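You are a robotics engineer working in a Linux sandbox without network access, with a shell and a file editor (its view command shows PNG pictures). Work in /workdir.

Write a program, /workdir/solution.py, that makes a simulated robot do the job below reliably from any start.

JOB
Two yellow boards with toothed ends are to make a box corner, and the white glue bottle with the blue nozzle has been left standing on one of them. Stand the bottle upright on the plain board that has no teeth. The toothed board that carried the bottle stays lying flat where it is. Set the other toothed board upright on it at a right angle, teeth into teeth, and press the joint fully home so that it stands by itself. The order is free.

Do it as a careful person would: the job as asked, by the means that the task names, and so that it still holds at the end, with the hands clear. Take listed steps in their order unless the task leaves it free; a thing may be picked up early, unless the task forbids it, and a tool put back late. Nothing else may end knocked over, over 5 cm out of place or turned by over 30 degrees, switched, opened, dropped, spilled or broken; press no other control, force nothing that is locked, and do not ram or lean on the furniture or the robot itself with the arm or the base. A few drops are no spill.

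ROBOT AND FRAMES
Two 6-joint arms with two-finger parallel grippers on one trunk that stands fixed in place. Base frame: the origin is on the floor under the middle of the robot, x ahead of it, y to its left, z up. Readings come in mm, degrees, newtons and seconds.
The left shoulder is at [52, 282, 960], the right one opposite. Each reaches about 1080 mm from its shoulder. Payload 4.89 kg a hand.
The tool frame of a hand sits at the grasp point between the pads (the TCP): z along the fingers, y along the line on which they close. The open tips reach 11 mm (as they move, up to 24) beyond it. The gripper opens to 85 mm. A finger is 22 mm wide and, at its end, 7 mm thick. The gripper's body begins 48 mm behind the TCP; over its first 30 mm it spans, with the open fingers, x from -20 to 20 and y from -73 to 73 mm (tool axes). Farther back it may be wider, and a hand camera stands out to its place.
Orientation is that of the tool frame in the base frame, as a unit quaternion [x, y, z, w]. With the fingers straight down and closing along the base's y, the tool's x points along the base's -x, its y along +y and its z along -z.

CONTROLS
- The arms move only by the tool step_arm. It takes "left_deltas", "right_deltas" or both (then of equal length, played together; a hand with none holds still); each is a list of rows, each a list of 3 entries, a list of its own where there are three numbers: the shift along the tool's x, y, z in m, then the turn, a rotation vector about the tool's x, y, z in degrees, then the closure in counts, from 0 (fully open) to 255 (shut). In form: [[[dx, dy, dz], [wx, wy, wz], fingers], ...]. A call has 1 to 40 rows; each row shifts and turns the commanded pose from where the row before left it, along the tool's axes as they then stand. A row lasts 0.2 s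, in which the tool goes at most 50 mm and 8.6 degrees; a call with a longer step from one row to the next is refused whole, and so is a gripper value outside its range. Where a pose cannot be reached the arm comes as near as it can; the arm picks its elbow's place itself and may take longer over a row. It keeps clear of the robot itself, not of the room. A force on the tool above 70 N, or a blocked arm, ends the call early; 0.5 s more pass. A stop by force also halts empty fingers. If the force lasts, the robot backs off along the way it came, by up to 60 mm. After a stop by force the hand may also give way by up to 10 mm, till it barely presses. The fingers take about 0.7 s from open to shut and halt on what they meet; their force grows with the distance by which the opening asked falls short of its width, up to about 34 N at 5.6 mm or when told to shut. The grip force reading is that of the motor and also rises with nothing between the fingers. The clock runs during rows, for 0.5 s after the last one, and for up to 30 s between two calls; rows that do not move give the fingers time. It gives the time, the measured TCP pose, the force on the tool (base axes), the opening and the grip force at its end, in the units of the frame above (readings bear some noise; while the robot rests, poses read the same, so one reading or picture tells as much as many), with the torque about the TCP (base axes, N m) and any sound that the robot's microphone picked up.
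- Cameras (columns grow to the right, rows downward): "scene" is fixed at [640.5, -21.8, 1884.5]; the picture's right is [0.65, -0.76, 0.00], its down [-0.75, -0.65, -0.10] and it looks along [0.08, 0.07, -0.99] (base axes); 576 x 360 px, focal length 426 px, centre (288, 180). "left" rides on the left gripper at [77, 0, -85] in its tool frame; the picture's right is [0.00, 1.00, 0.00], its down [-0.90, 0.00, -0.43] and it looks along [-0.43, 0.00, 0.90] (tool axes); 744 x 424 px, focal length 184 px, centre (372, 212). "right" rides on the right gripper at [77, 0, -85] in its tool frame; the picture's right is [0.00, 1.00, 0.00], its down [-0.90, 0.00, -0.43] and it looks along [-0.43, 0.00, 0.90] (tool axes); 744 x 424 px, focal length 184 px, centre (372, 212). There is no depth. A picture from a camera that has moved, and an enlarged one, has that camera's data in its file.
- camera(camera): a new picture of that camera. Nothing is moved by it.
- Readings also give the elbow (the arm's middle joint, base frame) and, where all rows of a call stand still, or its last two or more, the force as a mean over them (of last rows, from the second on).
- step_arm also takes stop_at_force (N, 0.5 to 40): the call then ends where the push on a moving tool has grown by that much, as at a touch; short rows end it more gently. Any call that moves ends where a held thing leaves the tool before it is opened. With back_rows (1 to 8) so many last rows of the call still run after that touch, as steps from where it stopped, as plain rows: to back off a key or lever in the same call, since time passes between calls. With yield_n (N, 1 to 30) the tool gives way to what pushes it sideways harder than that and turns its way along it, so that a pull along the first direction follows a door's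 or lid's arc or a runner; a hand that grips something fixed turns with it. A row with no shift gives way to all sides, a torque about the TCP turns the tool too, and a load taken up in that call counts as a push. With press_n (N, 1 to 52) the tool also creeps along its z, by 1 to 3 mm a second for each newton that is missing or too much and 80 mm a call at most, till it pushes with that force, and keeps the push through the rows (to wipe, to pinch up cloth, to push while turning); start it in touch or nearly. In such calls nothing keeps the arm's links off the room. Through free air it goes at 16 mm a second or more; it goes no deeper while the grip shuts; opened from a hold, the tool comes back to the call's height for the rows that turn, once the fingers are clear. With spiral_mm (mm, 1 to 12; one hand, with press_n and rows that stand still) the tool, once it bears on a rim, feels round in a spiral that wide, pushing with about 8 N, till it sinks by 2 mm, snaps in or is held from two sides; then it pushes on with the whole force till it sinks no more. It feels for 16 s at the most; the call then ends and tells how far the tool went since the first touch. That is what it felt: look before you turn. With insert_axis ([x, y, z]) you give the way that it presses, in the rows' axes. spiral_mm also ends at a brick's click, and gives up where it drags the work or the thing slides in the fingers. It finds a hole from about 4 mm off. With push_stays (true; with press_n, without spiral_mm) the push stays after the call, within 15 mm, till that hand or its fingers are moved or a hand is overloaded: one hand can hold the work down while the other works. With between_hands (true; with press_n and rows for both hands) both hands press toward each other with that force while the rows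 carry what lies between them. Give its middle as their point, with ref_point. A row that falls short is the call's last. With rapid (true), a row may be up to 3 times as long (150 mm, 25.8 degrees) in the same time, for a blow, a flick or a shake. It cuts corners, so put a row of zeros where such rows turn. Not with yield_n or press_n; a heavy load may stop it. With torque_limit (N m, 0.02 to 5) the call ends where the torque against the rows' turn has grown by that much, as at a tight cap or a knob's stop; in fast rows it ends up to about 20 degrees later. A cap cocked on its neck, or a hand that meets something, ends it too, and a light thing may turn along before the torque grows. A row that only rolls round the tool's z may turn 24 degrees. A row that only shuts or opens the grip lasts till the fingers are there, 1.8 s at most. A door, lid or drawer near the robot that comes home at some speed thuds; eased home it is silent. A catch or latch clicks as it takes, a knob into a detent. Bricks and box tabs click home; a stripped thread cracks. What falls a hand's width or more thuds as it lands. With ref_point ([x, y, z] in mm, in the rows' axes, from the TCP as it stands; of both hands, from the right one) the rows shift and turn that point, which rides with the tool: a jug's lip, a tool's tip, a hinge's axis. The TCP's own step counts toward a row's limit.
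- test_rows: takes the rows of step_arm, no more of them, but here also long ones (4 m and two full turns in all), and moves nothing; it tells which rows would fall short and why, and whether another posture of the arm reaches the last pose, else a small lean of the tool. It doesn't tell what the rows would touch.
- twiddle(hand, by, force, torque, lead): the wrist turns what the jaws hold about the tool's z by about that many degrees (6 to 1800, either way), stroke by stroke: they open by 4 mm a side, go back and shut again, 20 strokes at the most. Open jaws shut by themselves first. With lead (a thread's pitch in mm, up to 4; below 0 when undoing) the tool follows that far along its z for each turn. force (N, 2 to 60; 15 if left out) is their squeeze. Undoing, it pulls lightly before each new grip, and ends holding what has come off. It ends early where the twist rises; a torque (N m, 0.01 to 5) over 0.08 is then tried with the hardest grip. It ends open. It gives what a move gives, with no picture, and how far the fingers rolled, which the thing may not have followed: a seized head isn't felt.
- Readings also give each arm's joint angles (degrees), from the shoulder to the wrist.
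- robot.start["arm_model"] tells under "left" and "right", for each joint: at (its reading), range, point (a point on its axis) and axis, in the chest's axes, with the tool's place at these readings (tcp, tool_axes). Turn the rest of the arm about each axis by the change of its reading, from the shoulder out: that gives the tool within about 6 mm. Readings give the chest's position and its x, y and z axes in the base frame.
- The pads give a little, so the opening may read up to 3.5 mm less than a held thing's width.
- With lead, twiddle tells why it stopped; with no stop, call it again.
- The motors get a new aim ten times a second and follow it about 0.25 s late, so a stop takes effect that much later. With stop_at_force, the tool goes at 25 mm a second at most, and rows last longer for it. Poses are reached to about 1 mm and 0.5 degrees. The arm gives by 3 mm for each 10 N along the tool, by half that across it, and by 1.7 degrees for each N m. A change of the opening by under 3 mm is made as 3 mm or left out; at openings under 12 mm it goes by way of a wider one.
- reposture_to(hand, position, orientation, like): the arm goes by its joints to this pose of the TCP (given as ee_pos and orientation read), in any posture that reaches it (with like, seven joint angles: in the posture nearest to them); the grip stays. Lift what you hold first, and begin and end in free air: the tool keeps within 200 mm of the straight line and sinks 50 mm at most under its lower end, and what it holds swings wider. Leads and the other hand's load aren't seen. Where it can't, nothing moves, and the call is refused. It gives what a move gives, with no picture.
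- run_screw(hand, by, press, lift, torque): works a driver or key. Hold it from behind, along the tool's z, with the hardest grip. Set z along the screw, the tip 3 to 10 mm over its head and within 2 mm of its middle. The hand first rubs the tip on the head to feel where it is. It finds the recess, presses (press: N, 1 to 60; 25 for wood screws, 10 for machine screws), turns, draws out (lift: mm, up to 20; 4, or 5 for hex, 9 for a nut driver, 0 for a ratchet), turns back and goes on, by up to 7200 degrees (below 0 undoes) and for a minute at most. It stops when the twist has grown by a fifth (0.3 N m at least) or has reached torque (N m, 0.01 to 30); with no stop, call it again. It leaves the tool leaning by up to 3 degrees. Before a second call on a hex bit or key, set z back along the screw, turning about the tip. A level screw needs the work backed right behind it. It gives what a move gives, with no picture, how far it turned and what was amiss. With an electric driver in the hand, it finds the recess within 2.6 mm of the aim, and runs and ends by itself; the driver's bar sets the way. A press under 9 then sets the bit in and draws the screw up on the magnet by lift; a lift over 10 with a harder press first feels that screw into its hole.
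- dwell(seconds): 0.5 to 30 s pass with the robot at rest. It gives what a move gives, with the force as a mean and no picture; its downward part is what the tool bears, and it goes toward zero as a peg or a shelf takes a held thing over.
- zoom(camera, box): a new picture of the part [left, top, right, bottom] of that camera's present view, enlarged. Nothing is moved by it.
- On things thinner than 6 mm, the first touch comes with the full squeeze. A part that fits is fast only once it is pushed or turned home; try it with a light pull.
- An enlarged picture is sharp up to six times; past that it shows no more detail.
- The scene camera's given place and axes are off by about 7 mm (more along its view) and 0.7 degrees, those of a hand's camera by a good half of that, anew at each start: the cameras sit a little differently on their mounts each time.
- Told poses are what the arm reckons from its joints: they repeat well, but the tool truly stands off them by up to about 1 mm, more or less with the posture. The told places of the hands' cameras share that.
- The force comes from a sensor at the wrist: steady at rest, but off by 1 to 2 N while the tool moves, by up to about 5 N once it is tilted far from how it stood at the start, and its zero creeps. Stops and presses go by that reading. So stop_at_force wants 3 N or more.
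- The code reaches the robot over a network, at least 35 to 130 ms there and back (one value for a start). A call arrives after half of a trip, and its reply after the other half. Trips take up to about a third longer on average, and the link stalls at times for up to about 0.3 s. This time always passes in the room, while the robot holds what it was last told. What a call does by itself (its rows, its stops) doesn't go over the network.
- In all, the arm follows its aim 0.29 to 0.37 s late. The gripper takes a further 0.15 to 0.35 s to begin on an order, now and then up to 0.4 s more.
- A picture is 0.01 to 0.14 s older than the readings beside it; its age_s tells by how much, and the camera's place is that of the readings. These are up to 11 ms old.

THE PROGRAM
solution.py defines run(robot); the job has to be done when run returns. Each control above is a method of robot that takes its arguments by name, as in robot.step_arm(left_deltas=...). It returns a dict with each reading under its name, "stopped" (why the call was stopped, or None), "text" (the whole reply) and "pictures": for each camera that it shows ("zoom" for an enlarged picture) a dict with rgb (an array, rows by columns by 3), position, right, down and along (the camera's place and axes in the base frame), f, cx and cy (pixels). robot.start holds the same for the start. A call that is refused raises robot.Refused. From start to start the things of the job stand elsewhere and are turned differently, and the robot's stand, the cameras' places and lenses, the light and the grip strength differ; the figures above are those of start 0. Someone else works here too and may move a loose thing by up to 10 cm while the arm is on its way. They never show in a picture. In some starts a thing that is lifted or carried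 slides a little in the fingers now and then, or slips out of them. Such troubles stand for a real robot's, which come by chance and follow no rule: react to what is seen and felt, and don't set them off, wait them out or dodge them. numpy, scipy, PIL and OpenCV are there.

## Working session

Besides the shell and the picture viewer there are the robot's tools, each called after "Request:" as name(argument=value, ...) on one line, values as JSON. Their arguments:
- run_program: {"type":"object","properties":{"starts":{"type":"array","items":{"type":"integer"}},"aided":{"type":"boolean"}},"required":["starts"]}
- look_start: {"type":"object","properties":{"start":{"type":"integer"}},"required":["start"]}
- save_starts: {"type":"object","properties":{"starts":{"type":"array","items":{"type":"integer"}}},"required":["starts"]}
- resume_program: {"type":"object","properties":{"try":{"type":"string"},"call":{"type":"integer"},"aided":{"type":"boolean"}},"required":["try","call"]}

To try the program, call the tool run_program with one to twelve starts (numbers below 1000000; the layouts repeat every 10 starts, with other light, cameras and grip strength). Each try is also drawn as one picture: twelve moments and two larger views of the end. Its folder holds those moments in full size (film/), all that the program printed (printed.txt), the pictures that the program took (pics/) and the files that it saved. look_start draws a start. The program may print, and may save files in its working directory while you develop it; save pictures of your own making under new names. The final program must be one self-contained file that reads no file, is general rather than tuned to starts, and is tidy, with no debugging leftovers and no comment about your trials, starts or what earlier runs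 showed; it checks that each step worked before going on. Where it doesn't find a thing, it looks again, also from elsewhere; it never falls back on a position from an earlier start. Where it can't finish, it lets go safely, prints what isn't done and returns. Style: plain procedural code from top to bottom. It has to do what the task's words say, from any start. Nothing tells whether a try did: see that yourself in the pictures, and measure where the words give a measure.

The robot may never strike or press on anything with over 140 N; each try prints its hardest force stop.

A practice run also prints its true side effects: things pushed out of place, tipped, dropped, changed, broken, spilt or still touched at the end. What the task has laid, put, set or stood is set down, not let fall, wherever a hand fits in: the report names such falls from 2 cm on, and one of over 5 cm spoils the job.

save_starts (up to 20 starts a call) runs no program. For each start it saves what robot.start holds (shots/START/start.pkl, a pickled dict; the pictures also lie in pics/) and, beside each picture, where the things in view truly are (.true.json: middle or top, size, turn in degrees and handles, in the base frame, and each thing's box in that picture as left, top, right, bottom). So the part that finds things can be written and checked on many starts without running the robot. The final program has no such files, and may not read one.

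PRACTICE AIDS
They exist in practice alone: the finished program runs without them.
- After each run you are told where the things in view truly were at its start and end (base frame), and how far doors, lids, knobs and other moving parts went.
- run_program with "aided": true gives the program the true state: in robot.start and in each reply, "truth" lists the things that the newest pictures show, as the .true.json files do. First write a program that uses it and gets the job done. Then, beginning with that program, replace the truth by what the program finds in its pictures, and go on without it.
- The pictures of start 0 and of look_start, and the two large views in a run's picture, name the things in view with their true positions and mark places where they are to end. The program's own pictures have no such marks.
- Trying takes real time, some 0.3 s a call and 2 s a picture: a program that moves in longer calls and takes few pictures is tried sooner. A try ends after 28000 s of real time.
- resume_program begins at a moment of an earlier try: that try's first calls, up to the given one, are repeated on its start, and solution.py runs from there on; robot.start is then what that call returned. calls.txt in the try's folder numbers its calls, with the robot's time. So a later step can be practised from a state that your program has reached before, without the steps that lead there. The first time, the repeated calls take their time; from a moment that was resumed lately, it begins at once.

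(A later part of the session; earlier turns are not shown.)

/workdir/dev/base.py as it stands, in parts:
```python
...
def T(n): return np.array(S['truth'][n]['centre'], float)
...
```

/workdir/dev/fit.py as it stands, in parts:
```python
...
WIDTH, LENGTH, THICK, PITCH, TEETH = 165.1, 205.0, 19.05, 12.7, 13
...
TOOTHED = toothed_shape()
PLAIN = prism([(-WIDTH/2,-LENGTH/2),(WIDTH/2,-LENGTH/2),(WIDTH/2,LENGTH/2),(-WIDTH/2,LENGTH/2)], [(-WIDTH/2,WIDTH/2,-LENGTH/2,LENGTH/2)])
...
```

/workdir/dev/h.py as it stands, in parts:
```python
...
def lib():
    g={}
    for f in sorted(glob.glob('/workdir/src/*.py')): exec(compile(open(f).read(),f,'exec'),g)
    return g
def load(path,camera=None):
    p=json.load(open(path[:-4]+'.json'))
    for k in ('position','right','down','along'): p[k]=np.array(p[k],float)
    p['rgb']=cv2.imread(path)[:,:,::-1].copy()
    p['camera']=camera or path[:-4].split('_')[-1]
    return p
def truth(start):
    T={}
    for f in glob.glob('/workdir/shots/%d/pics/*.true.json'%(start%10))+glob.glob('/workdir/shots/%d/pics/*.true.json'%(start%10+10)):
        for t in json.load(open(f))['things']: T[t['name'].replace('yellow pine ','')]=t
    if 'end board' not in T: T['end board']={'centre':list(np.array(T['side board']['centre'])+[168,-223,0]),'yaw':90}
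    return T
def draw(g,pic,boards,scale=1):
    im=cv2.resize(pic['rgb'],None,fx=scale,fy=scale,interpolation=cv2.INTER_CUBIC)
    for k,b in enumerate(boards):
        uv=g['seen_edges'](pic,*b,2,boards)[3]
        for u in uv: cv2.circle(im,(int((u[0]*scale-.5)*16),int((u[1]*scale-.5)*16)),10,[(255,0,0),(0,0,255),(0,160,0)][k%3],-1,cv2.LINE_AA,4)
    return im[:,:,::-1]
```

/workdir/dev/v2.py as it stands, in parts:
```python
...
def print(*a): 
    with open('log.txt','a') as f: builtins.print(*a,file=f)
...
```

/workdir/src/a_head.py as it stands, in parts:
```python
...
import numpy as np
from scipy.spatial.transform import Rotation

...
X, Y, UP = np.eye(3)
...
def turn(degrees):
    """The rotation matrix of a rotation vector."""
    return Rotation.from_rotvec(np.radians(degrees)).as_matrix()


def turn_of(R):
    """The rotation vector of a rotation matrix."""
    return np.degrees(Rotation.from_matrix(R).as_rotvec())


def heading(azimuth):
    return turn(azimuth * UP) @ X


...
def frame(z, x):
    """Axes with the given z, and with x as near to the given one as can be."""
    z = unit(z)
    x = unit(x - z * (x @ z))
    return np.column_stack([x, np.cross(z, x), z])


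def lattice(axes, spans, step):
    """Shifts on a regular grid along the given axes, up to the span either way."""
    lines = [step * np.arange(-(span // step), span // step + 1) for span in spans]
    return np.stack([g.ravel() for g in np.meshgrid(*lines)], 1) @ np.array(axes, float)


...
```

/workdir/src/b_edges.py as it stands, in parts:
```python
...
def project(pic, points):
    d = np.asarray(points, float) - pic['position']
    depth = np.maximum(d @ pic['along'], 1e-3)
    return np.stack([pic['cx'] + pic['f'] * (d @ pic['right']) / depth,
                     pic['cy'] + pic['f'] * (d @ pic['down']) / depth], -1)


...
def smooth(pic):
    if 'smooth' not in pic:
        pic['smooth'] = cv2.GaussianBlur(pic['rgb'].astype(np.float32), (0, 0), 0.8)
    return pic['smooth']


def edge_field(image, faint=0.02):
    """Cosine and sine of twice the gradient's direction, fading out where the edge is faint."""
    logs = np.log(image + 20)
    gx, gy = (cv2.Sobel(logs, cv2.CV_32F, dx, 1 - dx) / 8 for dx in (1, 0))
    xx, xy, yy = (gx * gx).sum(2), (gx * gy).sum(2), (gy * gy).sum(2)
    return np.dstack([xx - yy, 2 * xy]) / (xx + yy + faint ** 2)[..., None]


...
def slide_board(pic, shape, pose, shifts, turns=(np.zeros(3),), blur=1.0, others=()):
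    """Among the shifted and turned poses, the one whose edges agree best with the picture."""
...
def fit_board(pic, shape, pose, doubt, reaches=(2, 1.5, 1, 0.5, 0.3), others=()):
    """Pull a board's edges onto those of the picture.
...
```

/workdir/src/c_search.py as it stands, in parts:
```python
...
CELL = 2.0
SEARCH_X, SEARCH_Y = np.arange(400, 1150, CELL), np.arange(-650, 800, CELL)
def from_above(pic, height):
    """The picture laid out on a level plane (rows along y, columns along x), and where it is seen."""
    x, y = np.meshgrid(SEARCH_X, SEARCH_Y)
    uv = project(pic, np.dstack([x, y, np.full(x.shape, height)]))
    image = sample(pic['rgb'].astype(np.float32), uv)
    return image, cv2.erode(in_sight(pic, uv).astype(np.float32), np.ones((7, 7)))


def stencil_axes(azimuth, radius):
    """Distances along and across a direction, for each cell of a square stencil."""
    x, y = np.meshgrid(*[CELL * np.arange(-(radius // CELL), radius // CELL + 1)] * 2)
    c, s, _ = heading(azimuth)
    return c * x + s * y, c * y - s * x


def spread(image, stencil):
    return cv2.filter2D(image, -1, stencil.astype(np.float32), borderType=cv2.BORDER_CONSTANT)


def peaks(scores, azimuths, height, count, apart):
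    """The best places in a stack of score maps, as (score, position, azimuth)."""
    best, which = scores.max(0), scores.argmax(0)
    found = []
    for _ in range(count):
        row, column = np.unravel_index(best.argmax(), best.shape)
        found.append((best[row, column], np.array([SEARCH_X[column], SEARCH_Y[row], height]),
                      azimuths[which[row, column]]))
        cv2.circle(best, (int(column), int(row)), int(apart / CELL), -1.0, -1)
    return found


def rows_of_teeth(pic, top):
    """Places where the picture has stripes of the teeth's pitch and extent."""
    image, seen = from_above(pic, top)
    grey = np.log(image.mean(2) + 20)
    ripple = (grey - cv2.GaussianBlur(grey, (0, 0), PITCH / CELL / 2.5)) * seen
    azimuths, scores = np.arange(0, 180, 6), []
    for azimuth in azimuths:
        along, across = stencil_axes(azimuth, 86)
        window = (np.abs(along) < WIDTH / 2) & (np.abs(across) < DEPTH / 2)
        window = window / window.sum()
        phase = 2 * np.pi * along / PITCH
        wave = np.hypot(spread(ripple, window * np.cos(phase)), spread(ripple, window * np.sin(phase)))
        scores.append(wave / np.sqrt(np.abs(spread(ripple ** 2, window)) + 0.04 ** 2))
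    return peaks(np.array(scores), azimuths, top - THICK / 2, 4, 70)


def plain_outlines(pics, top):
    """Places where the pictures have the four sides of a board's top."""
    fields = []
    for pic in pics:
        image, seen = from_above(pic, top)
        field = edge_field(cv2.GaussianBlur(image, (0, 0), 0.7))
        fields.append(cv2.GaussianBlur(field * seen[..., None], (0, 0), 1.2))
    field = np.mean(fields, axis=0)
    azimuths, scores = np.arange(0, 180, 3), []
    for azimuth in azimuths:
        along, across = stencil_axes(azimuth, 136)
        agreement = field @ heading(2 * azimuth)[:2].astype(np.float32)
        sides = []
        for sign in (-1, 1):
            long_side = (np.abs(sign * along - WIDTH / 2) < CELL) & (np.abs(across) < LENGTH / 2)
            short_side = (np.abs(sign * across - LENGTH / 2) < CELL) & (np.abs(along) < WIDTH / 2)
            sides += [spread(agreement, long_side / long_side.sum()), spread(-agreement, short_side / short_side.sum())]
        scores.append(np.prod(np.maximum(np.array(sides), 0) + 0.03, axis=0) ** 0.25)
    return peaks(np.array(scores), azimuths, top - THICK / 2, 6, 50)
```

View /workdir/m.png

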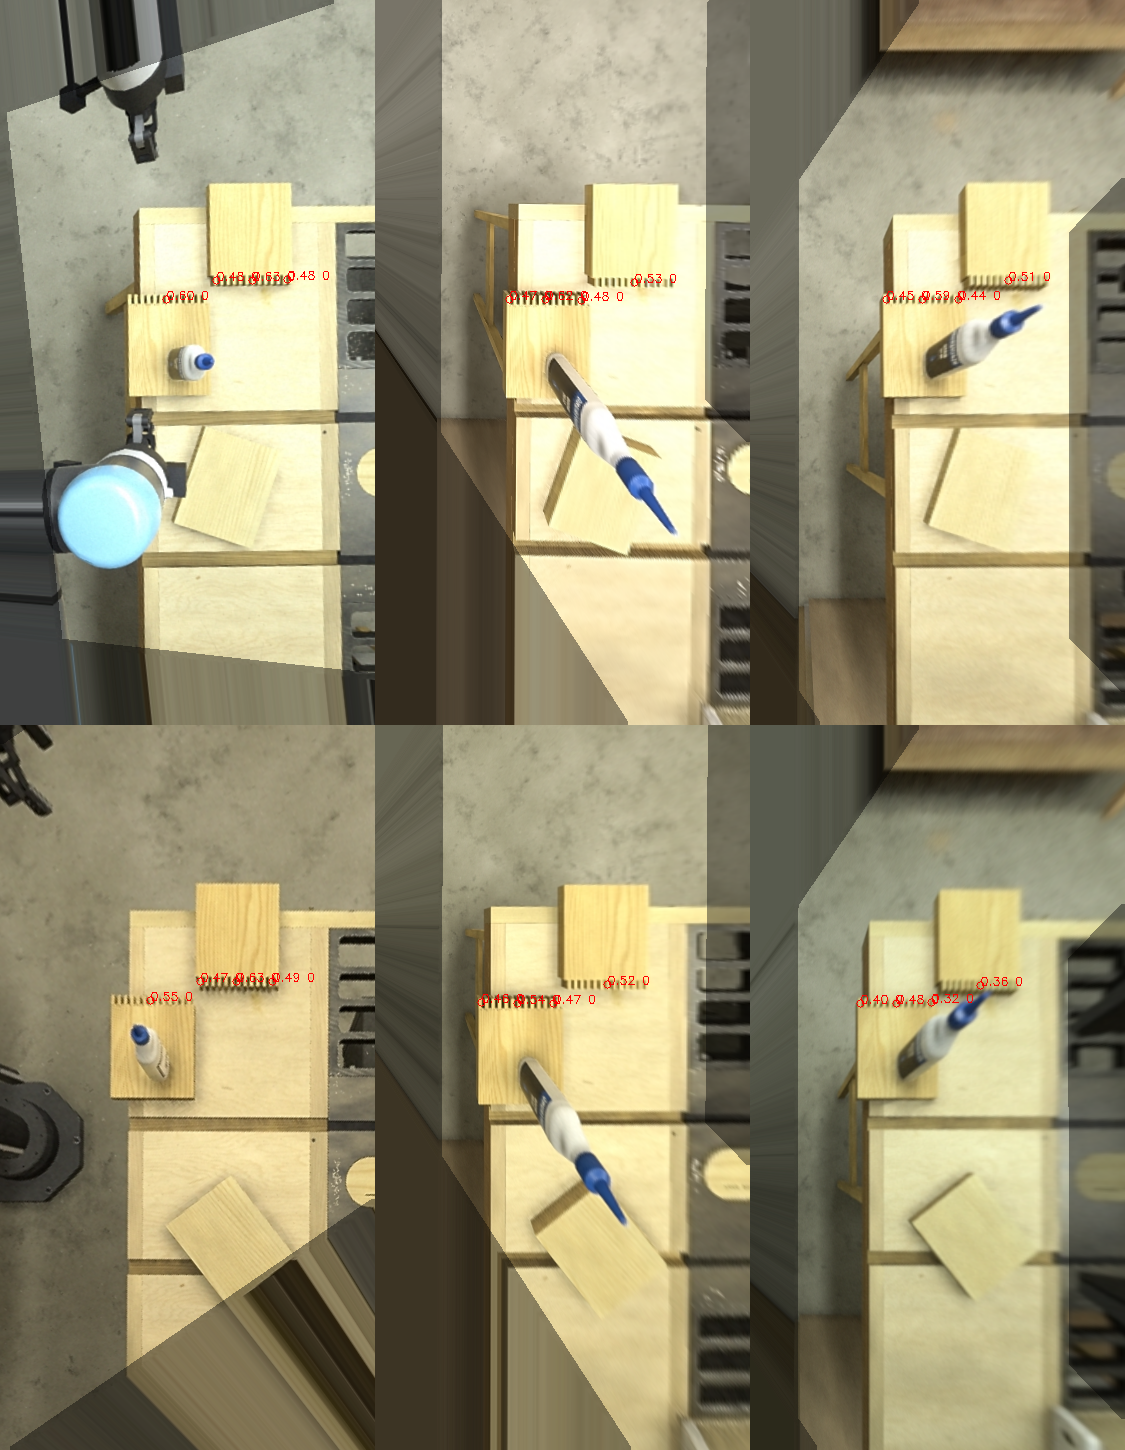

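```bash
cd /workdir && python3 - <<'E'
s=open('src/c_search.py').read()
s=s.replace('''def peaks(scores, azimuths, height, count, apart):
    """The best places in a stack of score maps, as (score, position, azimuth)."""''','''def peaks(scores, azimuths, height, count, apart):
    """The best places in a stack of score maps, as (score, position, azimuth); apart: along and across."""''')
s=s.replace('''        found.append((best[row, column], np.array([SEARCH_X[column], SEARCH_Y[row], height]),
                      azimuths[which[row, column]]))
        cv2.circle(best, (int(column), int(row)), int(apart / CELL), -1.0, -1)
''','''        azimuth = float(azimuths[which[row, column]])
        found.append((best[row, column], np.array([SEARCH_X[column], SEARCH_Y[row], height]), azimuth))
        cv2.ellipse(best, (int(column), int(row)), [int(a / CELL) for a in apart], azimuth, 0, 360, -1.0, -1)
''')
s=s.replace("top - THICK / 2, 4, 70)","top - THICK / 2, 3, (190, 28))").replace("top - THICK / 2, 6, 50)","top - THICK / 2, 7, (50, 50))")
a=s.index("def plain_outlines")
s=s[:a]+'''def plain_outlines(pic, top):
    """Places where the picture has the four sides of a board's top."""
    image, seen = from_above(pic, top)
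    field = edge_field(cv2.GaussianBlur(image, (0, 0), 0.7), 0.012)
    field = cv2.GaussianBlur(field * seen[..., None], (0, 0), 1.2)
    azimuths, scores = np.arange(0, 180, 3), []
    for azimuth in azimuths:
        score = 1.0
        for normal, distance, length in ((azimuth, WIDTH / 2, LENGTH), (azimuth + 90, LENGTH / 2, WIDTH)):
            across, along = stencil_axes(normal, length / 2)
            line = (np.abs(across) < CELL) & (np.abs(along) < length / 2)
            side = np.maximum(spread(field @ heading(2 * normal)[:2].astype(np.float32), line / line.sum()), 0) + 0.03
            cells = np.round(heading(normal)[1::-1] * distance / CELL).astype(int)
            score = score * np.roll(side, cells, (0, 1)) * np.roll(side, -cells, (0, 1))
        scores.append(score ** 0.25)
    return peaks(np.array(scores), azimuths, top - THICK / 2, 7, (50, 50))

'''
open('src/c_search.py','w').write(s)
E
cat > dev/t3.py <<'E'
from h import *
g=lib(); globals().update({k:v for k,v in g.items() if not k.startswith('__')})
for s in range(1,13):
    R='/workdir/runs/008_start%d/pics/'%s; T=truth(s)
    sc,r,l,z=load(R+'003_scene.png'),load(R+'004_right.png'),load(R+'005_left.png'),load(R+'006_zoom.png','left')
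    side=np.array(T['side board']['centre']); end=np.array(T['end board']['centre'])
    out=''; t=time.time()
    b=np.array(T['uncut blank']['centre'])
    for sco,p,a in plain_outlines(l,889):
        n='B' if np.linalg.norm(p-b)<30 else 's' if np.linalg.norm(p-side)<60 else 'e' if np.linalg.norm(p-end)<60 else '-'
        if n in 'se': continue
        out+=' %s%.2f'%(n,sco)
        for pic in ((l,z) if n=='B' else (l,)):
            s1,pose=slide_board(pic,PLAIN,(p,turn(a*UP)),lattice([X,Y],[8,8],1.5),[k*UP for k in (-2,-1,0,1,2)])
            pose,share,cov=fit_board(pic,PLAIN,pose,[5,5,5,.5,.5,2],(3,2,1))
            s2,_=slide_board(pic,PLAIN,pose,np.zeros((1,3)))
            out+='(%.2f %.2f %.2f)'%(s1,share,s2)
        if n=='B': out+=str(np.round(pose[0]-b))
    print(s,out,round(time.time()-t,1))
E
cd dev && python3 t3.py
```

```text
1  B0.57(0.71 0.86 0.72)(0.65 0.89 0.67)[-6. -2.  0.] -0.41(0.49 0.44 0.49) -0.37(0.44 0.54 0.43) -0.32(0.29 0.31 0.29) -0.29(0.45 0.45 0.41) 1.4
2  B0.61(0.67 0.89 0.67)(0.73 0.98 0.74)[-2. -2.  0.] -0.33(0.57 0.39 0.49) -0.31(0.50 0.34 0.48) -0.31(0.34 0.44 0.34) -0.30(0.39 0.32 0.39) 1.3
3  B0.54(0.70 0.80 0.70)(0.62 0.92 0.66)[-6.  8. -2.] -0.40(0.53 0.47 0.53) -0.31(0.30 0.40 0.30) -0.30(0.36 0.54 0.33) -0.30(0.28 0.26 0.28) 1.4
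4  B0.54(0.65 0.89 0.66)(0.57 0.96 0.69)[-0. -0. -4.] -0.38(0.56 0.47 0.55) -0.29(0.28 0.23 0.28) -0.29(0.39 0.41 0.38) -0.29(0.28 0.34 0.28) 1.3
5  B0.48(0.55 0.60 0.53)(0.44 0.57 0.45)[-6.  2.  0.] -0.36(0.40 0.51 0.40) -0.35(0.51 0.42 0.50) -0.30(0.33 0.54 0.24) -0.29(0.11 0.21 0.11) 1.3
6  B0.44(0.64 0.75 0.65)(0.46 0.58 0.47)[3. 5. 0.] -0.32(0.28 0.26 0.28) -0.32(0.53 0.26 0.48) -0.30(0.38 0.45 0.34) -0.29(0.48 0.53 0.48) 1.3
7  B0.47(0.62 0.60 0.57)(0.58 0.90 0.70)[ 2. -1. -7.] -0.40(0.55 0.35 0.54) -0.30(0.32 0.33 0.32) -0.30(0.16 0.23 0.16) -0.29(0.29 0.37 0.29) 1.4
8  B0.46(0.64 0.68 0.64)(0.57 0.94 0.62)[-11.  -6.  -1.] -0.37(0.45 0.44 0.45) -0.37(0.30 0.59 0.30) -0.33(0.23 0.54 0.22) -0.32(0.29 0.45 0.29) 1.4
9  B0.51(0.66 0.82 0.66)(0.65 0.95 0.68)[ 5. -5.  1.] -0.34(0.39 0.52 0.37) -0.34(0.51 0.32 0.50) -0.29(0.28 0.31 0.28) -0.29(0.37 0.37 0.34) 1.5
10  B0.50(0.64 0.82 0.64)(0.64 0.92 0.69)[-4. -1.  2.] -0.39(0.55 0.37 0.54) -0.34(0.26 0.25 0.26) -0.32(0.29 0.40 0.29) -0.29(0.21 0.32 0.21) 1.4
11  B0.55(0.68 0.83 0.68)(0.60 0.91 0.69)[-3. -2.  2.] -0.39(0.52 0.34 0.52) -0.34(0.43 0.54 0.43) -0.33(0.22 0.22 0.23) -0.29(0.47 0.48 0.37) 1.5
12  B0.56(0.66 0.85 0.66)(0.65 0.98 0.72)[-2.  1. -2.] -0.38(0.40 0.61 0.38) -0.35(0.37 0.35 0.37) -0.33(0.63 0.44 0.45) -0.31(0.22 0.17 0.22) 1.4
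```

```bash
cd /workdir/dev && cat > t4.py <<'E'
from h import *
g=lib(); globals().update({k:v for k,v in g.items() if not k.startswith('__')}); rows=[]
for s in (5,6):
    R='/workdir/runs/008_start%d/pics/'%s; T=truth(s); z=load(R+'006_zoom.png','left')
    p=np.array(T['uncut blank']['centre']); a=T['uncut blank']['yaw']+90
    s1,pose=slide_board(z,PLAIN,(p,turn(a*UP)),lattice([X,Y],[12,12],1.5),[k*UP for k in (-2,-1,0,1,2)])
    pose,share,cov=fit_board(z,PLAIN,pose,[5,5,5,.5,.5,2],(3,2,1)); print(s1,share,pose[0]-p)
    rows.append(np.hstack([z['rgb'][:,:,::-1],draw(g,z,[(PLAIN,pose)])]))
cv2.imwrite('../m.png',np.vstack(rows))
E
python3 t4.py
```

```text
0.6581332363605727 0.8957055214723927 [ 1.47  1.61 -0.24]
0.518688881568687 0.7638036809815951 [ 3.8  -0.02  1.7 ]
```

View /workdir/m.png

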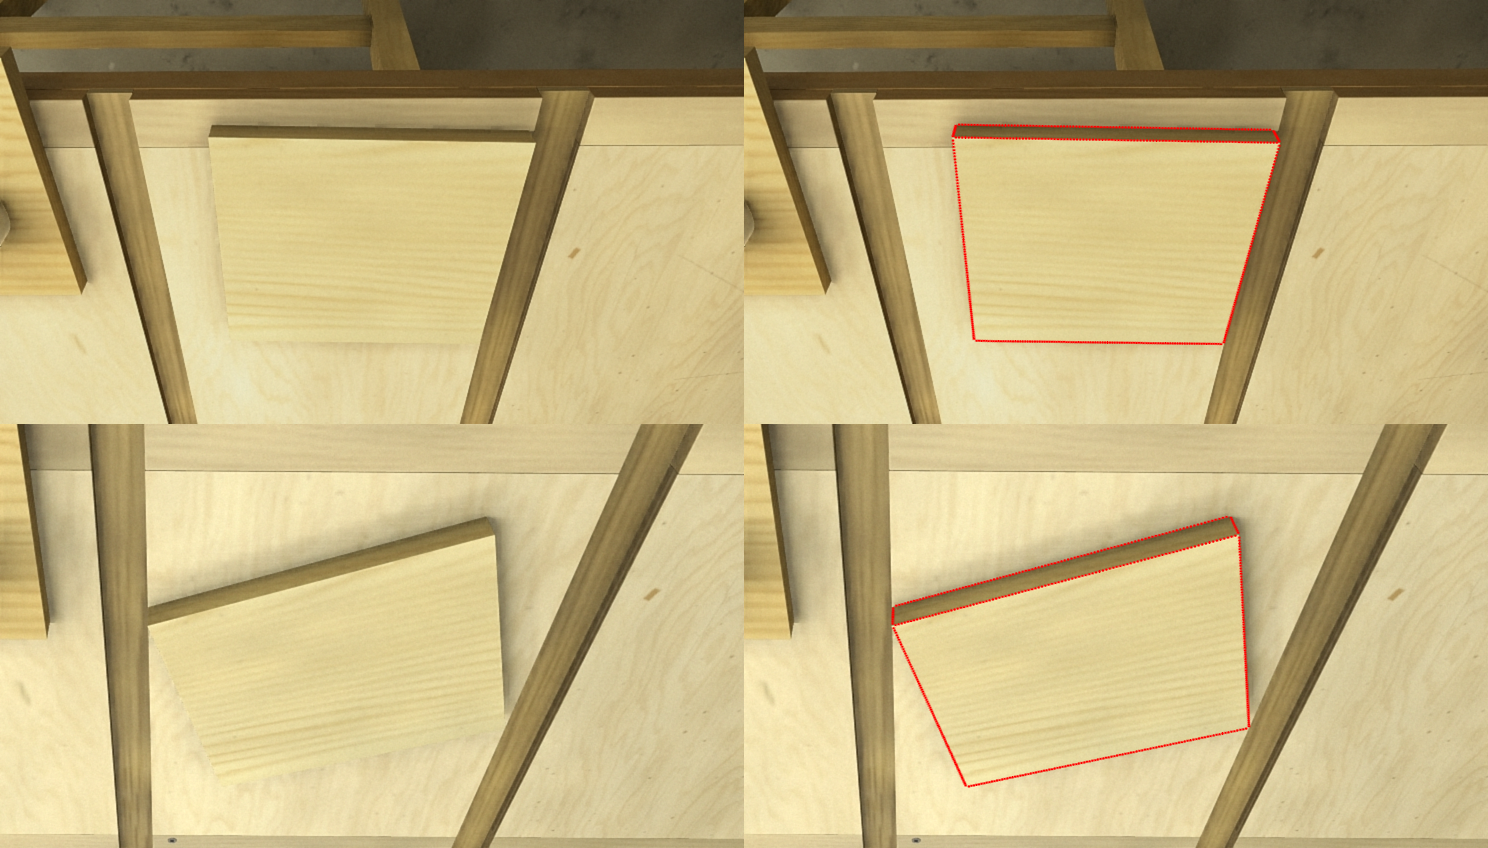

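```bash
cd /workdir && cat > src/d_learn.py <<'E'

# ---------------------------------------------------------------- hand cameras' mounts and the boards' poses

# One Kalman filter holds, six numbers each, the error of both hand cameras on their mounts
# and the poses of both toothed boards. Seeing a board from several sides sorts these apart.
SLOT = {name: slice(6 * k, 6 * k + 6) for k, name in enumerate(('left', 'right', 'flat', 'loose'))}
KNOWN = {}


def forget_everything():
    KNOWN.clear()
    KNOWN.update(left=np.zeros(6), right=np.zeros(6), scene=np.zeros(6), covariance=np.zeros((24, 24)))
    for hand in ('left', 'right'):
        KNOWN['covariance'][SLOT[hand], SLOT[hand]] = np.diag(np.square([4.5] * 3 + [0.45] * 3))


def corrected(pic):
    """Give the picture its camera's place and axes as they are now known."""
    position, axes = pic.setdefault('told', (pic['position'], np.column_stack([pic['right'], pic['down'], pic['along']])))
    error = KNOWN[pic['camera']]
    pic['position'] = position + axes @ error[:3]
    pic['right'], pic['down'], pic['along'] = (axes @ turn(error[3:])).T
    return pic


def lay_anew(name, pose):
    """Take a board as lying level somewhere near this pose, whatever was known of it."""
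    p, R = pose
    KNOWN[name] = (p, frame(UP * np.sign(R[2, 2]), R[:, 0]))
    covariance = KNOWN['covariance']
    covariance[SLOT[name]] = covariance[:, SLOT[name]] = 0
    covariance[SLOT[name], SLOT[name]] = np.diag(np.square([40, 40, 40, 0.08, 0.08, 10]))


def learn(name, pic, pose, scatter):
    """Work one sighting of a lying board into the filter."""
    axes = np.column_stack([pic['right'], pic['down'], pic['along']])
    rate = np.zeros((6, 24))
    rate[:, SLOT[name]] = np.eye(6)
    lever = np.radians(np.cross(pose[0] - pic['position'], axes.T).T)
    rate[:, SLOT[pic['camera']]] = np.block([[-axes, lever], [np.zeros((3, 3)), -axes]])
    covariance = KNOWN['covariance']
    for _ in range(2):
        surprise = np.r_[pose[0] - KNOWN[name][0], turn_of(pose[1] @ KNOWN[name][1].T)]
        expected = rate @ covariance @ rate.T + scatter + np.diag(np.square([0.7] * 3 + [0.15] * 3))
        if surprise @ np.linalg.solve(expected, surprise) < 40:
            break
        lay_anew(name, pose)
    else:
        return
    gain = covariance @ rate.T @ np.linalg.inv(expected)
    change = gain @ surprise
    covariance -= gain @ expected @ gain.T
    for key, slot in SLOT.items():
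        if key in ('left', 'right'):
            KNOWN[key] = KNOWN[key] + change[slot]
        elif key in KNOWN:
            KNOWN[key] = (KNOWN[key][0] + change[slot][:3], turn(change[slot][3:]) @ KNOWN[key][1])


def match_lying(pic, shape, guesses, span, swing):
    """The best fit of a lying board near any of the guesses: pose, share of agreeing edges, covariance."""
    turns = [a * UP for a in np.arange(-swing, swing + 0.1, 1.5)]
    _, pose = max((slide_board(pic, shape, guess, lattice([X, Y], [span, span], 2), turns, 1.3) for guess in guesses),
                  key=lambda found: found[0])
    _, pose = slide_board(pic, shape, pose, lattice([X, Y, UP], [6, 6, 9], 1.5), [a * UP for a in (-0.8, 0, 0.8)])
    return fit_board(pic, shape, pose, [10, 10, 10, 1.5, 1.5, 3], (2.5, 2, 1.5, 1, 0.5))


def toothed_guesses(position, azimuth):
    """The four ways a toothed board can lie with its teeth in this row."""
    return [(position, frame(face * UP, way * heading(azimuth))) for face in (1, -1) for way in (1, -1)]

E
cat > dev/t5.py <<'E'
from h import *
g=lib(); globals().update({k:v for k,v in g.items() if not k.startswith('__')})
for run in ['011_start4','011_start9','012_start6','012_start7','012_start11','012_start12']:
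    s=int(run.split('start')[1]); T=truth(s); R='/workdir/runs/%s/pics/'%run
    files=sorted(glob.glob(R+'*.png')); forget_everything()
    side=np.array(T['side board']['centre'])+[0,-93,.5]; end=np.array(T['end board']['centre'])+[0,93,.5]
    zooms=[f for f in files if 'zoom' in f]; lefts=[f for f in files if 'left' in f]; rights=[f for f in files if 'right' in f]
    print(run)
    for name,cam,wide,seq,tr in (('flat','left',R+'005_left.png',[zooms[0],zooms[1],lefts[3],lefts[4]],side),('loose','right',R+'004_right.png',zooms[2:5]+rights[2:4],end)):
        pic=corrected(load(wide)); c=min(rows_of_teeth(pic,889),key=lambda c:np.linalg.norm(c[1]-tr))
        for k,f in enumerate(seq):
            pic=corrected(load(f,cam)); t=time.time()
            pose,share,cov=match_lying(pic,TOOTHED,toothed_guesses(c[1],c[2]) if k==0 else [KNOWN[name]],16 if k==0 else 12,4.5 if k==0 else 1.5)
            if k==0: lay_anew(name,pose)
            if share>.5: learn(name,pic,pose,cov)
            print('  ',name,f[-13:-4],'%.2f'%share,'seen',pose[0]-tr,'est',KNOWN[name][0]-tr,'sd',np.sqrt(np.diag(KNOWN['covariance'])[SLOT[name]][:3]),'mount',KNOWN[cam],'%.1fs'%(time.time()-t))
E
cd dev && python3 t5.py
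```

```text
011_start4
   flat /006_zoom 0.92 seen [-1.41 -0.67 -1.93] est [-3.09  1.24 -4.12] sd [5.58 4.86 4.86] mount [-0.02  0.03 -0.    0.24  0.18  0.19] 0.2s
   flat /009_zoom 0.97 seen [-1.87 -5.21 -0.68] est [ 0.38 -1.12 -1.47] sd [2.08 2.11 3.81] mount [-2.32  3.46  0.25  0.16  0.2   0.14] 0.1s
   flat /012_left 0.88 seen [ 0.17  0.1  -0.43] est [-0.02 -0.79 -1.28] sd [1.3  1.33 1.9 ] mount [-2.02  3.87  0.11  0.17  0.17  0.2 ] 0.1s
   flat /014_left 0.70 seen [-0.23 -0.9  -0.59] est [-0.29 -0.5  -0.9 ] sd [1.16 1.19 1.48] mount [-1.67  4.23 -0.18  0.18  0.15  0.23] 0.1s
   loose /050_zoom 0.90 seen [1.83 1.76 2.47] est [-0.89  1.83  0.31] sd [4.69 5.27 4.67] mount [-0.    0.04  0.01  0.43  0.01  0.01] 0.2s
   loose /052_zoom 0.99 seen [-3.44 -0.53  0.83] est [-0.65 -1.    1.55] sd [1.82 1.18 4.27] mount [-2.39  0.29 -0.19  0.36 -0.07  0.08] 0.1s
   loose /055_zoom 0.94 seen [-2.09 -0.58  1.48] est [-0.04 -1.1  -0.83] sd [1.33 1.06 2.65] mount [-2.38 -0.81  2.14  0.39 -0.09  0.02] 0.1s
   loose 057_right 0.90 seen [ 1.93 -1.17 -1.03] est [ 0.24 -1.39 -0.54] sd [0.9  0.51 0.77] mount [-1.95 -0.96  1.62  0.37 -0.24  0.12] 0.1s
   loose 064_right 0.85 seen [ 0.72 -0.54 -0.67] est [ 0.16 -1.24 -0.4 ] sd [0.89 0.44 0.65] mount [-2.01 -0.75  1.47  0.38 -0.2   0.1 ] 0.1s
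011_start9
   flat /006_zoom 0.88 seen [ 6.5  -5.84  3.39] est [ 4.6  -3.28  0.56] sd [5.38 4.99 4.86] mount [-0.03  0.04 -0.01  0.26  0.24  0.26] 0.2s
   flat /009_zoom 0.98 seen [ 2.4   1.67 -3.44] est [ 1.19 -2.15 -1.92] sd [2.08 2.04 3.79] mount [ 0.75 -3.3  -0.95  0.34  0.28  0.3 ] 0.1s
   flat /012_left 0.81 seen [ 1.76  0.32 -0.03] est [ 0.98 -1.82 -1.52] sd [1.31 1.26 1.85] mount [ 1.09 -2.93 -1.2   0.35  0.26  0.32] 0.1s
   flat /014_left 0.63 seen [ 0.81 -1.75 -0.84] est [ 0.72 -1.55 -1.23] sd [1.17 1.13 1.49] mount [ 1.45 -2.55 -1.4   0.37  0.24  0.35] 0.1s
   loose /041_zoom 0.98 seen [-0.25  3.54 -6.23] est [ 1.6   3.63 -4.5 ] sd [4.74 5.43 4.69] mount [-0.   -0.03 -0.   -0.29  0.01  0.01] 0.2s
   loose /043_zoom 0.99 seen [-0.24  1.88 -4.01] est [ 1.88  1.57 -3.37] sd [1.78 1.26 4.28] mount [-2.1   0.18 -0.16 -0.35  0.01  0.06] 0.1s
   loose /046_zoom 0.97 seen [ 1.4   0.17 -2.59] est [ 1.26  1.07 -2.66] sd [1.31 1.03 2.44] mount [-0.79 -0.31 -1.3  -0.39 -0.19  0.16] 0.1s
   loose 048_right 0.95 seen [ 2.72  2.49 -1.98] est [ 0.94  1.2  -1.28] sd [0.89 0.5  0.76] mount [-0.02  0.45 -2.64 -0.38 -0.32  0.25] 0.1s
   loose 055_right 0.96 seen [ 0.88  2.66 -0.55] est [ 0.87  1.33 -0.84] sd [0.88 0.44 0.64] mount [ 0.03  0.64 -3.05 -0.39 -0.31  0.27] 0.1s
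012_start6
   flat /006_zoom 0.88 seen [ 1.61 -0.36 -0.35] est [-0.04 -1.78 -0.38] sd [5.17 5.13 4.81] mount [ 0.02  0.01  0.02  0.24 -0.14 -0.15] 0.2s
   flat /009_zoom 0.95 seen [2.22 1.07 1.31] est [ 0.46  0.39 -0.39] sd [2.08 1.95 3.8 ] mount [ 2.33 -0.55  0.88  0.19 -0.17 -0.22] 0.1s
   flat /012_left 0.79 seen [2.09 3.67 1.45] est [ 0.84  0.56 -0.19] sd [1.33 1.19 1.88] mount [ 2.53 -0.29  1.01  0.22 -0.15 -0.31] 0.1s
   flat /014_left 0.59 seen [ 1.32  1.97 -0.2 ] est [ 1.05  0.44 -0.67] sd [1.19 1.06 1.46] mount [ 2.59 -0.46  1.61  0.22 -0.18 -0.31] 0.1s
   loose /043_zoom 0.98 seen [-1.26  3.44  2.93] est [-4.26  4.25  0.07] sd [4.82 5.61 4.74] mount [-0.01  0.05  0.01  0.47  0.08  0.1 ] 0.2s
   loose /046_zoom 1.00 seen [-2.96 -0.27  1.25] est [-0.72  2.55  1.63] sd [1.78 1.47 4.28] mount [-0.68  2.75  1.49  0.42 -0.02  0.18] 0.1s
   loose /048_zoom 0.98 seen [-2.48  1.05  0.99] est [-0.24  1.82 -1.15] sd [1.36 1.08 2.41] mount [ 0.44  0.99  3.42  0.47 -0.22  0.33] 0.1s
   loose 051_right 0.93 seen [ 0.07  1.82 -1.74] est [-0.16  1.83 -1.32] sd [0.9  0.5  0.77] mount [ 0.72  0.86  3.47  0.48 -0.26  0.36] 0.1s
   loose 058_right 0.98 seen [-0.85  3.42 -1.28] est [-0.29  2.04 -0.97] sd [0.88 0.44 0.65] mount [ 0.8   1.14  3.19  0.48 -0.24  0.37] 0.1s
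012_start7
   flat /006_zoom 0.84 seen [  4.    -1.44 -11.02] est [  2.06  -2.08 -11.32] sd [5.4  5.02 4.9 ] mount [ 0.01  0.02  0.02  0.27 -0.06 -0.07] 0.2s
   flat /009_zoom 0.98 seen [ 2.54 -7.73 -6.98] est [ 4.8  -4.19 -8.43] sd [2.11 2.03 3.8 ] mount [-1.55  2.78  0.36  0.14 -0.14 -0.11] 0.1s
   flat /012_left 0.80 seen [ 4.68 -5.6  -3.75] est [ 2.26 -1.68 -3.52] sd [1.34 1.28 1.92] mount [ 0.83  5.2  -4.49  0.16 -0.16 -0.04] 0.1s
   flat /014_left 0.65 seen [ 1.92 -1.86 -2.12] est [ 1.76 -1.2  -2.82] sd [1.2  1.15 1.56] mount [ 1.4   5.87 -5.06  0.2  -0.19  0.  ] 0.1s
   loose /043_zoom 0.93 seen [-10.13   6.04   7.55] est [-10.35   5.27   7.06] sd [4.74 5.38 4.69] mount [ 0.01  0.01 -0.    0.04 -0.08 -0.1 ] 0.2s
   loose /046_zoom 1.00 seen [-8.33 -5.02 10.04] est [-2.61  1.45 11.18] sd [1.78 1.26 4.28] mount [-2.56  6.35  3.38 -0.1  -0.23  0.05] 0.1s
   loose /048_zoom 0.95 seen [-6.83  2.12  9.23] est [0.01 1.15 2.67] sd [1.31 1.03 2.44] mount [-2.92  2.53 11.4  -0.04 -0.26  0.01] 0.1s
   loose 051_right 0.93 seen [-1.24 -3.38  1.09] est [ 1.4  -0.14 -0.56] sd [0.89 0.5  0.77] mount [-4.32 -0.15 14.21 -0.15 -0.21 -0.04] 0.1s
   loose 058_right 0.88 seen [0.12 0.55 0.43] est [ 1.33 -0.14 -0.33] sd [0.88 0.44 0.65] mount [-4.51 -0.06 14.09 -0.15 -0.19 -0.04] 0.1s
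012_start11
   flat /006_zoom 0.86 seen [-3.62 -2.67 -1.96] est [-5.29 -4.46 -1.11] sd [5.56 4.96 4.89] mount [ 0.02  0.01  0.02  0.24 -0.17 -0.19] 0.2s
   flat /009_zoom 0.97 seen [ 3.32 -5.91  5.11] est [ 0.86 -1.73  1.13] sd [2.15 2.03 3.82] mount [ 2.65  3.7   2.7   0.11 -0.13 -0.34] 0.1s
   flat /012_left 0.75 seen [1.95 1.76 2.06] est [ 1.49 -2.09  0.25] sd [1.37 1.28 1.91] mount [ 2.35  3.41  3.79  0.12 -0.13 -0.37] 0.1s
   flat /014_left 0.65 seen [ 1.52 -1.34  0.86] est [ 1.36 -1.89  0.26] sd [1.23 1.15 1.52] mount [ 2.79  3.62  3.94  0.13 -0.17 -0.34] 0.1s
   loose /041_zoom 0.95 seen [11.42  5.22 -4.14] est [ 8.55  2.43 -7.5 ] sd [4.69 5.47 4.7 ] mount [ 0.04  0.06  0.    0.46 -0.28 -0.34] 0.2s
   loose /043_zoom 0.99 seen [ 4.16  4.58 -8.93] est [ 4.89  0.44 -8.29] sd [1.83 1.21 4.28] mount [-1.97 -3.03 -2.06  0.45 -0.29 -0.31] 0.1s
   loose /046_zoom 0.99 seen [ 6.55  0.64 -5.76] est [ 3.21  0.48 -4.22] sd [1.35 1.05 2.58] mount [-1.94 -1.61 -5.71  0.39 -0.25 -0.53] 0.1s
   loose 049_right 0.92 seen [ 4.12  4.88 -2.34] est [ 1.92  1.54 -1.04] sd [0.9  0.51 0.78] mount [-0.61  0.62 -8.46  0.42 -0.32 -0.49] 0.1s
   loose 056_right 0.97 seen [ 1.73  3.31 -0.86] est [ 1.8   1.75 -0.61] sd [0.88 0.44 0.66] mount [-0.5   0.86 -8.84  0.41 -0.31 -0.46] 0.1s
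012_start12
   flat /006_zoom 0.91 seen [ 4.83 -0.29  1.57] est [ 4.75  1.94 -0.19] sd [5.33 5.11 4.83] mount [-0.03  0.02 -0.01  0.01  0.21  0.23] 0.2s
   flat /009_zoom 0.97 seen [-0.5   2.02 -1.51] est [ 1.29  0.08 -0.46] sd [2.1  1.98 3.81] mount [-0.46 -1.72 -0.9   0.03 -0.01  0.34] 0.1s
   flat /012_left 0.80 seen [0.71 2.72 1.64] est [ 0.64  0.54 -0.12] sd [1.35 1.19 1.78] mount [ 0.24 -1.17 -1.09  0.05 -0.08  0.45] 0.1s
   flat /014_left 0.64 seen [ 0.25  1.   -0.15] est [ 0.52  0.55 -0.38] sd [1.22 1.07 1.42] mount [ 0.39 -1.19 -0.83  0.05 -0.11  0.49] 0.1s
   loose /048_zoom 0.96 seen [-0.64  3.7   3.01] est [-2.16  3.78  1.39] sd [4.74 5.61 4.73] mount [-0.    0.03  0.    0.24  0.01  0.01] 0.2s
   loose /050_zoom 1.00 seen [-3.74  0.17  2.31] est [-0.64  0.88  3.04] sd [1.8  1.35 4.29] mount [-2.47  1.33  0.41  0.17 -0.04  0.08] 0.1s
   loose /053_zoom 0.98 seen [-3.17 -0.62  2.45] est [-0.06  0.17 -0.59] sd [1.34 1.06 2.44] mount [-1.14 -0.97  3.18  0.2  -0.26  0.21] 0.1s
   loose 056_right 0.90 seen [-0.37 -0.04 -0.71] est [ 0.01  0.11 -0.85] sd [0.9  0.5  0.77] mount [-1.17 -1.17  3.43  0.19 -0.26  0.19] 0.1s
   loose 063_right 0.87 seen [ 0.56  0.73 -0.99] est [-0.08  0.2  -0.59] sd [0.88 0.44 0.66] mount [-1.3  -0.96  3.26  0.2  -0.23  0.2 ] 0.1s
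```

```bash
cd /workdir/dev && sed -i 's/np.square(\[4.5\] \* 3 + \[0.45\] \* 3)/np.square([4, 4, 7, 0.45, 0.45, 0.45])/' ../src/d_learn.py && cat > t4.py <<'E'
from h import *
g=lib(); globals().update({k:v for k,v in g.items() if not k.startswith('__')}); rows=[]
for run in ['011_start4','011_start9','012_start6','012_start7','012_start11','012_start12']:
    R='/workdir/runs/%s/pics/'%run; row=[]
    for n,(x0,y0,w) in (('008',(330,115,70)),('012',(312,110,120)),('014',(282,60,180)),('019',(262,0,220))):
        im=load(R+n+'_left.png')['rgb'][y0:y0+w,x0:x0+w].astype(np.float32)
        b=(im[...,2]-im[...,:2].mean(2))/(im[...,2]+im[...,:2].mean(2)+30)
        m=np.dstack([np.clip(b*400+128,0,255)]*3); m[b>0.12,0]=255
        row+= [cv2.resize(im,(200,200),interpolation=cv2.INTER_NEAREST),cv2.resize(m,(200,200),interpolation=cv2.INTER_NEAREST)]
    rows.append(np.hstack(row))
cv2.imwrite('../m.png',np.vstack(rows)[:,:,::-1])
E
python3 t4.py
```

```text
[ WARN:0@0.555] global loadsave.cpp:1063 imwrite_ Unsupported depth image for selected encoder is fallbacked to CV_8U.
```

View /workdir/m.png

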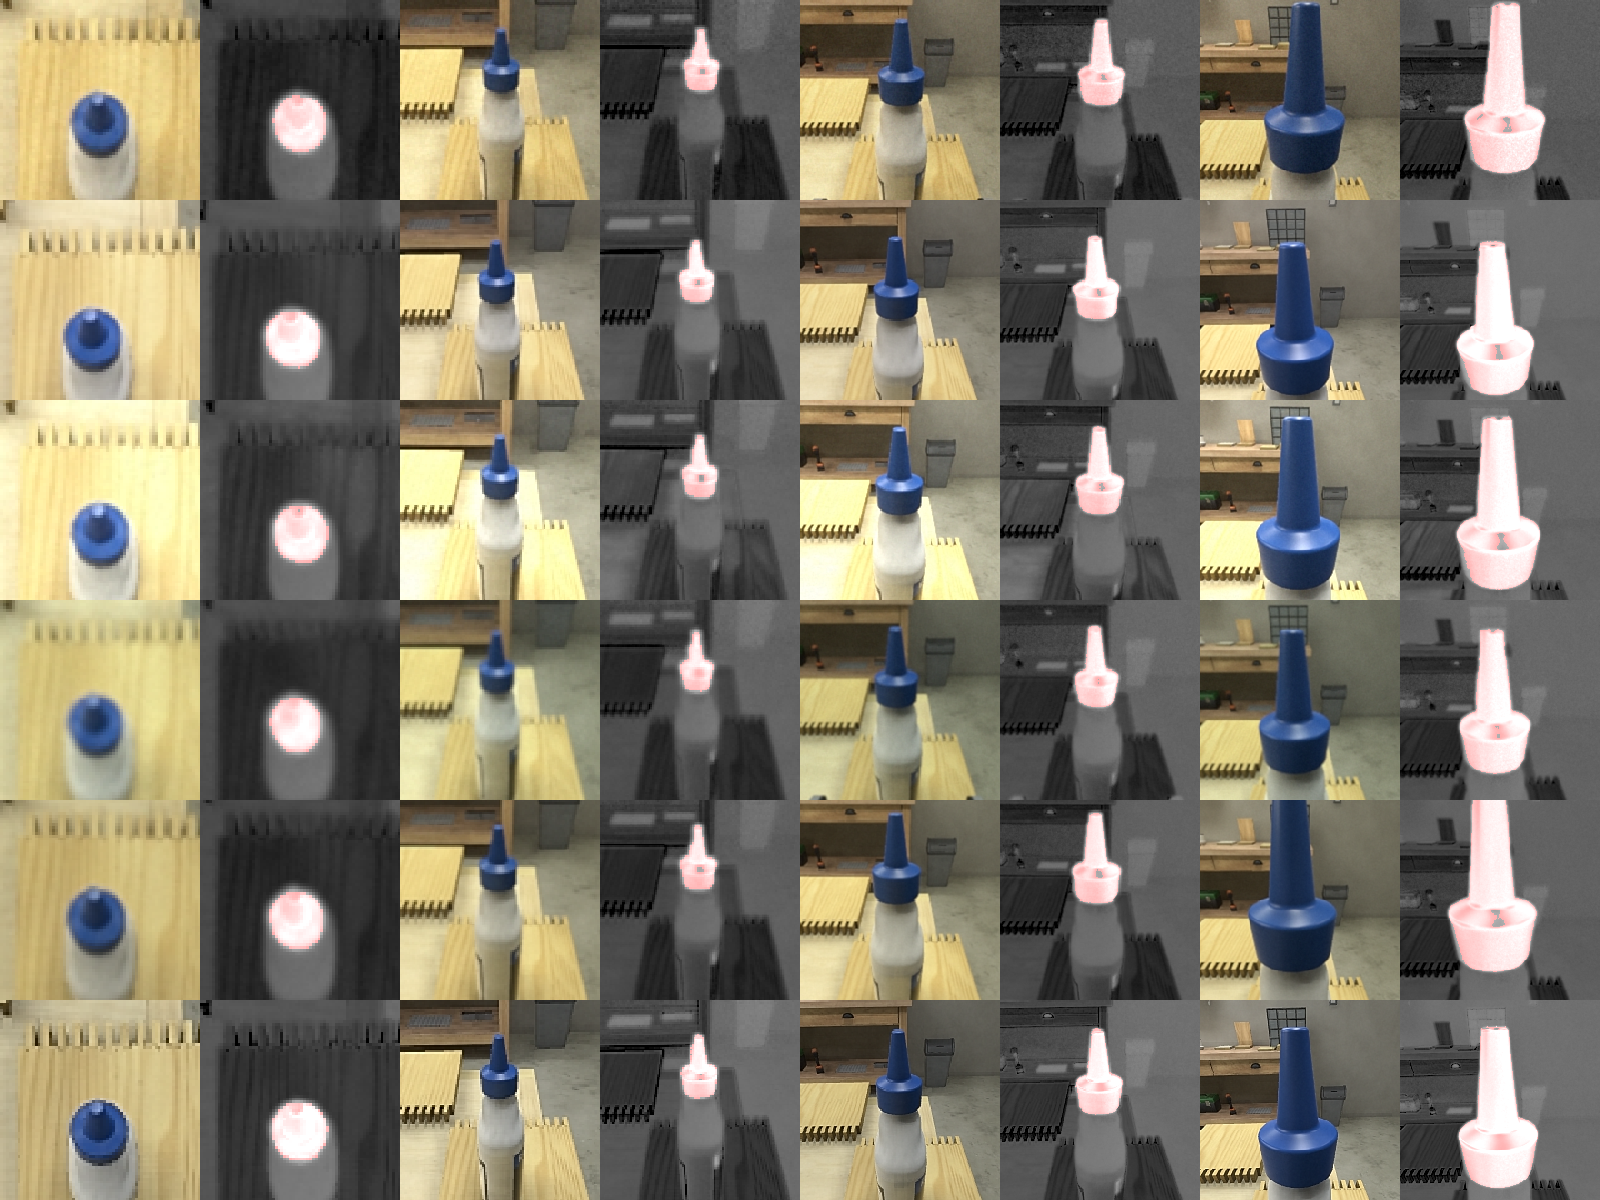

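```bash
cd /workdir && sed -i 's/^from scipy.spatial.transform import Rotation/from scipy.optimize import least_squares\nfrom scipy.spatial.transform import Rotation/' src/a_head.py && cat > src/e_bottle.py <<'E'

# ---------------------------------------------------------------- seeing the bottle

# Its blue cap and nozzle as rings (height over the foot, radius), its body as ovals (height, two half axes).
BLUE_PARTS = [[(133, 14.2), (146, 14.2), (150, 7)], [(149, 6.5), (175, 4)]]
BODY = [(3, 32, 20), (95, 33, 21), (112, 27, 19), (130, 13, 13)]
CAP_HEIGHT = 148
CIRCLE = np.array([heading(a) for a in range(0, 360, 10)])


def blue_patches(pic):
    """The outlines of the deep blue patches of a picture."""
    red, green, blue = np.moveaxis(smooth(pic), 2, 0)
    rest = (red + green) / 2
    mask = ((blue - rest) / (blue + rest + 30) > 0.12) & (green < 0.8 * blue)
    outlines = cv2.findContours(mask.astype(np.uint8), cv2.RETR_EXTERNAL, cv2.CHAIN_APPROX_NONE)[0]
    return [outline[:, 0] + 0.5 for outline in outlines if len(outline) >= 14]


def blue_rings(pic, foot, lean):
    R = turn([*lean, 0])
    return [project(pic, foot + np.vstack([r * CIRCLE + h * UP for h, r in part]) @ R.T) for part in BLUE_PARTS]


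def blue_gaps(pic, outline, foot, lean):
    """How many pixels each point of an outline lies outside the silhouette of the cap and nozzle."""
    normals = np.vstack([CIRCLE, CIRCLE @ turn(5 * UP)])[:, :2].T
    gaps = [(outline @ normals - (rings @ normals).max(0)).max(1) for rings in blue_rings(pic, foot, lean)]
    return np.minimum(*gaps) + 0.5


def fit_blue(views, foot, doubt, lean=(0, 0)):
    """The foot and lean that explain blue outlines, given as (picture, outline), and the misfit in mm."""
    start = np.r_[foot, lean]
    views = [(pic, outline[outline[:, 1] > 2]) for pic, outline in views]

    def misses(state):
        gaps = [blue_gaps(pic, outline, state[:3], state[3:]) * np.sqrt(min(1, 25 / len(outline))) for pic, outline in views]
        return np.concatenate([*gaps, (state - start) / doubt])

    state = least_squares(misses, start, x_scale=[3, 3, 3, 1, 1], diff_step=None, max_nfev=40).x
    misfit = [np.sqrt(np.mean(blue_gaps(pic, outline, state[:3], state[3:]) ** 2))
              * np.linalg.norm(state[:3] + CAP_HEIGHT * UP - pic['position']) / pic['f'] for pic, outline in views]
    return state[:3], state[3:], max(misfit)

E
cat > dev/t6.py <<'E'
from h import *
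import pickle
g=lib(); globals().update({k:v for k,v in g.items() if not k.startswith('__')})
D=[]; M={}
for run in ['011_start4','011_start9','012_start6','012_start7','012_start11','012_start12']:
    s=int(run.split('start')[1]); T=truth(s); R='/workdir/runs/%s/pics/'%run
    files=sorted(glob.glob(R+'*.png')); forget_everything()
    side=np.array(T['side board']['centre'])+[0,-93,.5]
    zooms=[f for f in files if 'zoom' in f]; lefts=[f for f in files if 'left' in f]
    lay_anew('flat',(side,turn([0,0,180])))
    for f in [zooms[0],zooms[1],lefts[3],lefts[4]]:
        pic=corrected(load(f,'left')); pose,share,cov=match_lying(pic,TOOTHED,[KNOWN['flat']],16,1.5); learn('flat',pic,pose,cov)
    M[run]=KNOWN['left']
    foot=KNOWN['flat'][0]+[13,133,9.5]
    for n in ('008','012','014','016'):
        pic=corrected(load(R+n+'_left.png')); c=project(pic,foot+148*UP)
        o=min(blue_patches(pic),key=lambda o:np.linalg.norm(o.mean(0)-c)); D.append((run,pic,o[o[:,1]>2],foot))
pickle.dump(M,open('mounts.pkl','wb'))
runs=sorted(M)
def res(x):
    g['BLUE_PARTS'][:]=[[(x[0],x[1]),(x[2],x[3]),(x[4],x[5])],[(x[4],x[5]),(x[6],x[7])]]
    out=[x[8:]/1.0]
    for run,pic,o,foot in D:
        k=8+3*runs.index(run); out.append(blue_gaps(pic,o,foot+x[k:k+3],(0,0))*np.sqrt(min(1,25/len(o))))
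    return np.concatenate(out)
x=least_squares(res,np.r_[133,14.2,146,14.2,150,7,175,4,np.zeros(18)]).x
print(x[:8]); print(x[8:].reshape(-1,3)); res(x)
print(np.array([np.sqrt(np.mean(blue_gaps(pic,o,foot+x[8+3*runs.index(run):][:3],(0,0))**2)) for run,pic,o,foot in D]).reshape(-1,4))
E
cd dev && python3 t6.py
```

```text
[133.39  12.74 149.19  13.66 152.42   6.83 174.9    2.94]
[[-0.65  1.3  -0.25]
 [-0.87  2.1   0.17]
 [-1.25  1.92 -0.6 ]
 [-0.75  2.    0.33]
 [-1.56  1.79 -0.24]
 [-1.8   0.39  0.58]]
[[0.79 0.97 0.87 1.02]
 [0.62 0.76 0.92 1.1 ]
 [0.72 1.13 0.8  1.06]
 [1.29 1.45 1.11 0.92]
 [0.78 1.14 1.04 1.09]
 [0.75 0.5  0.88 0.99]]
```

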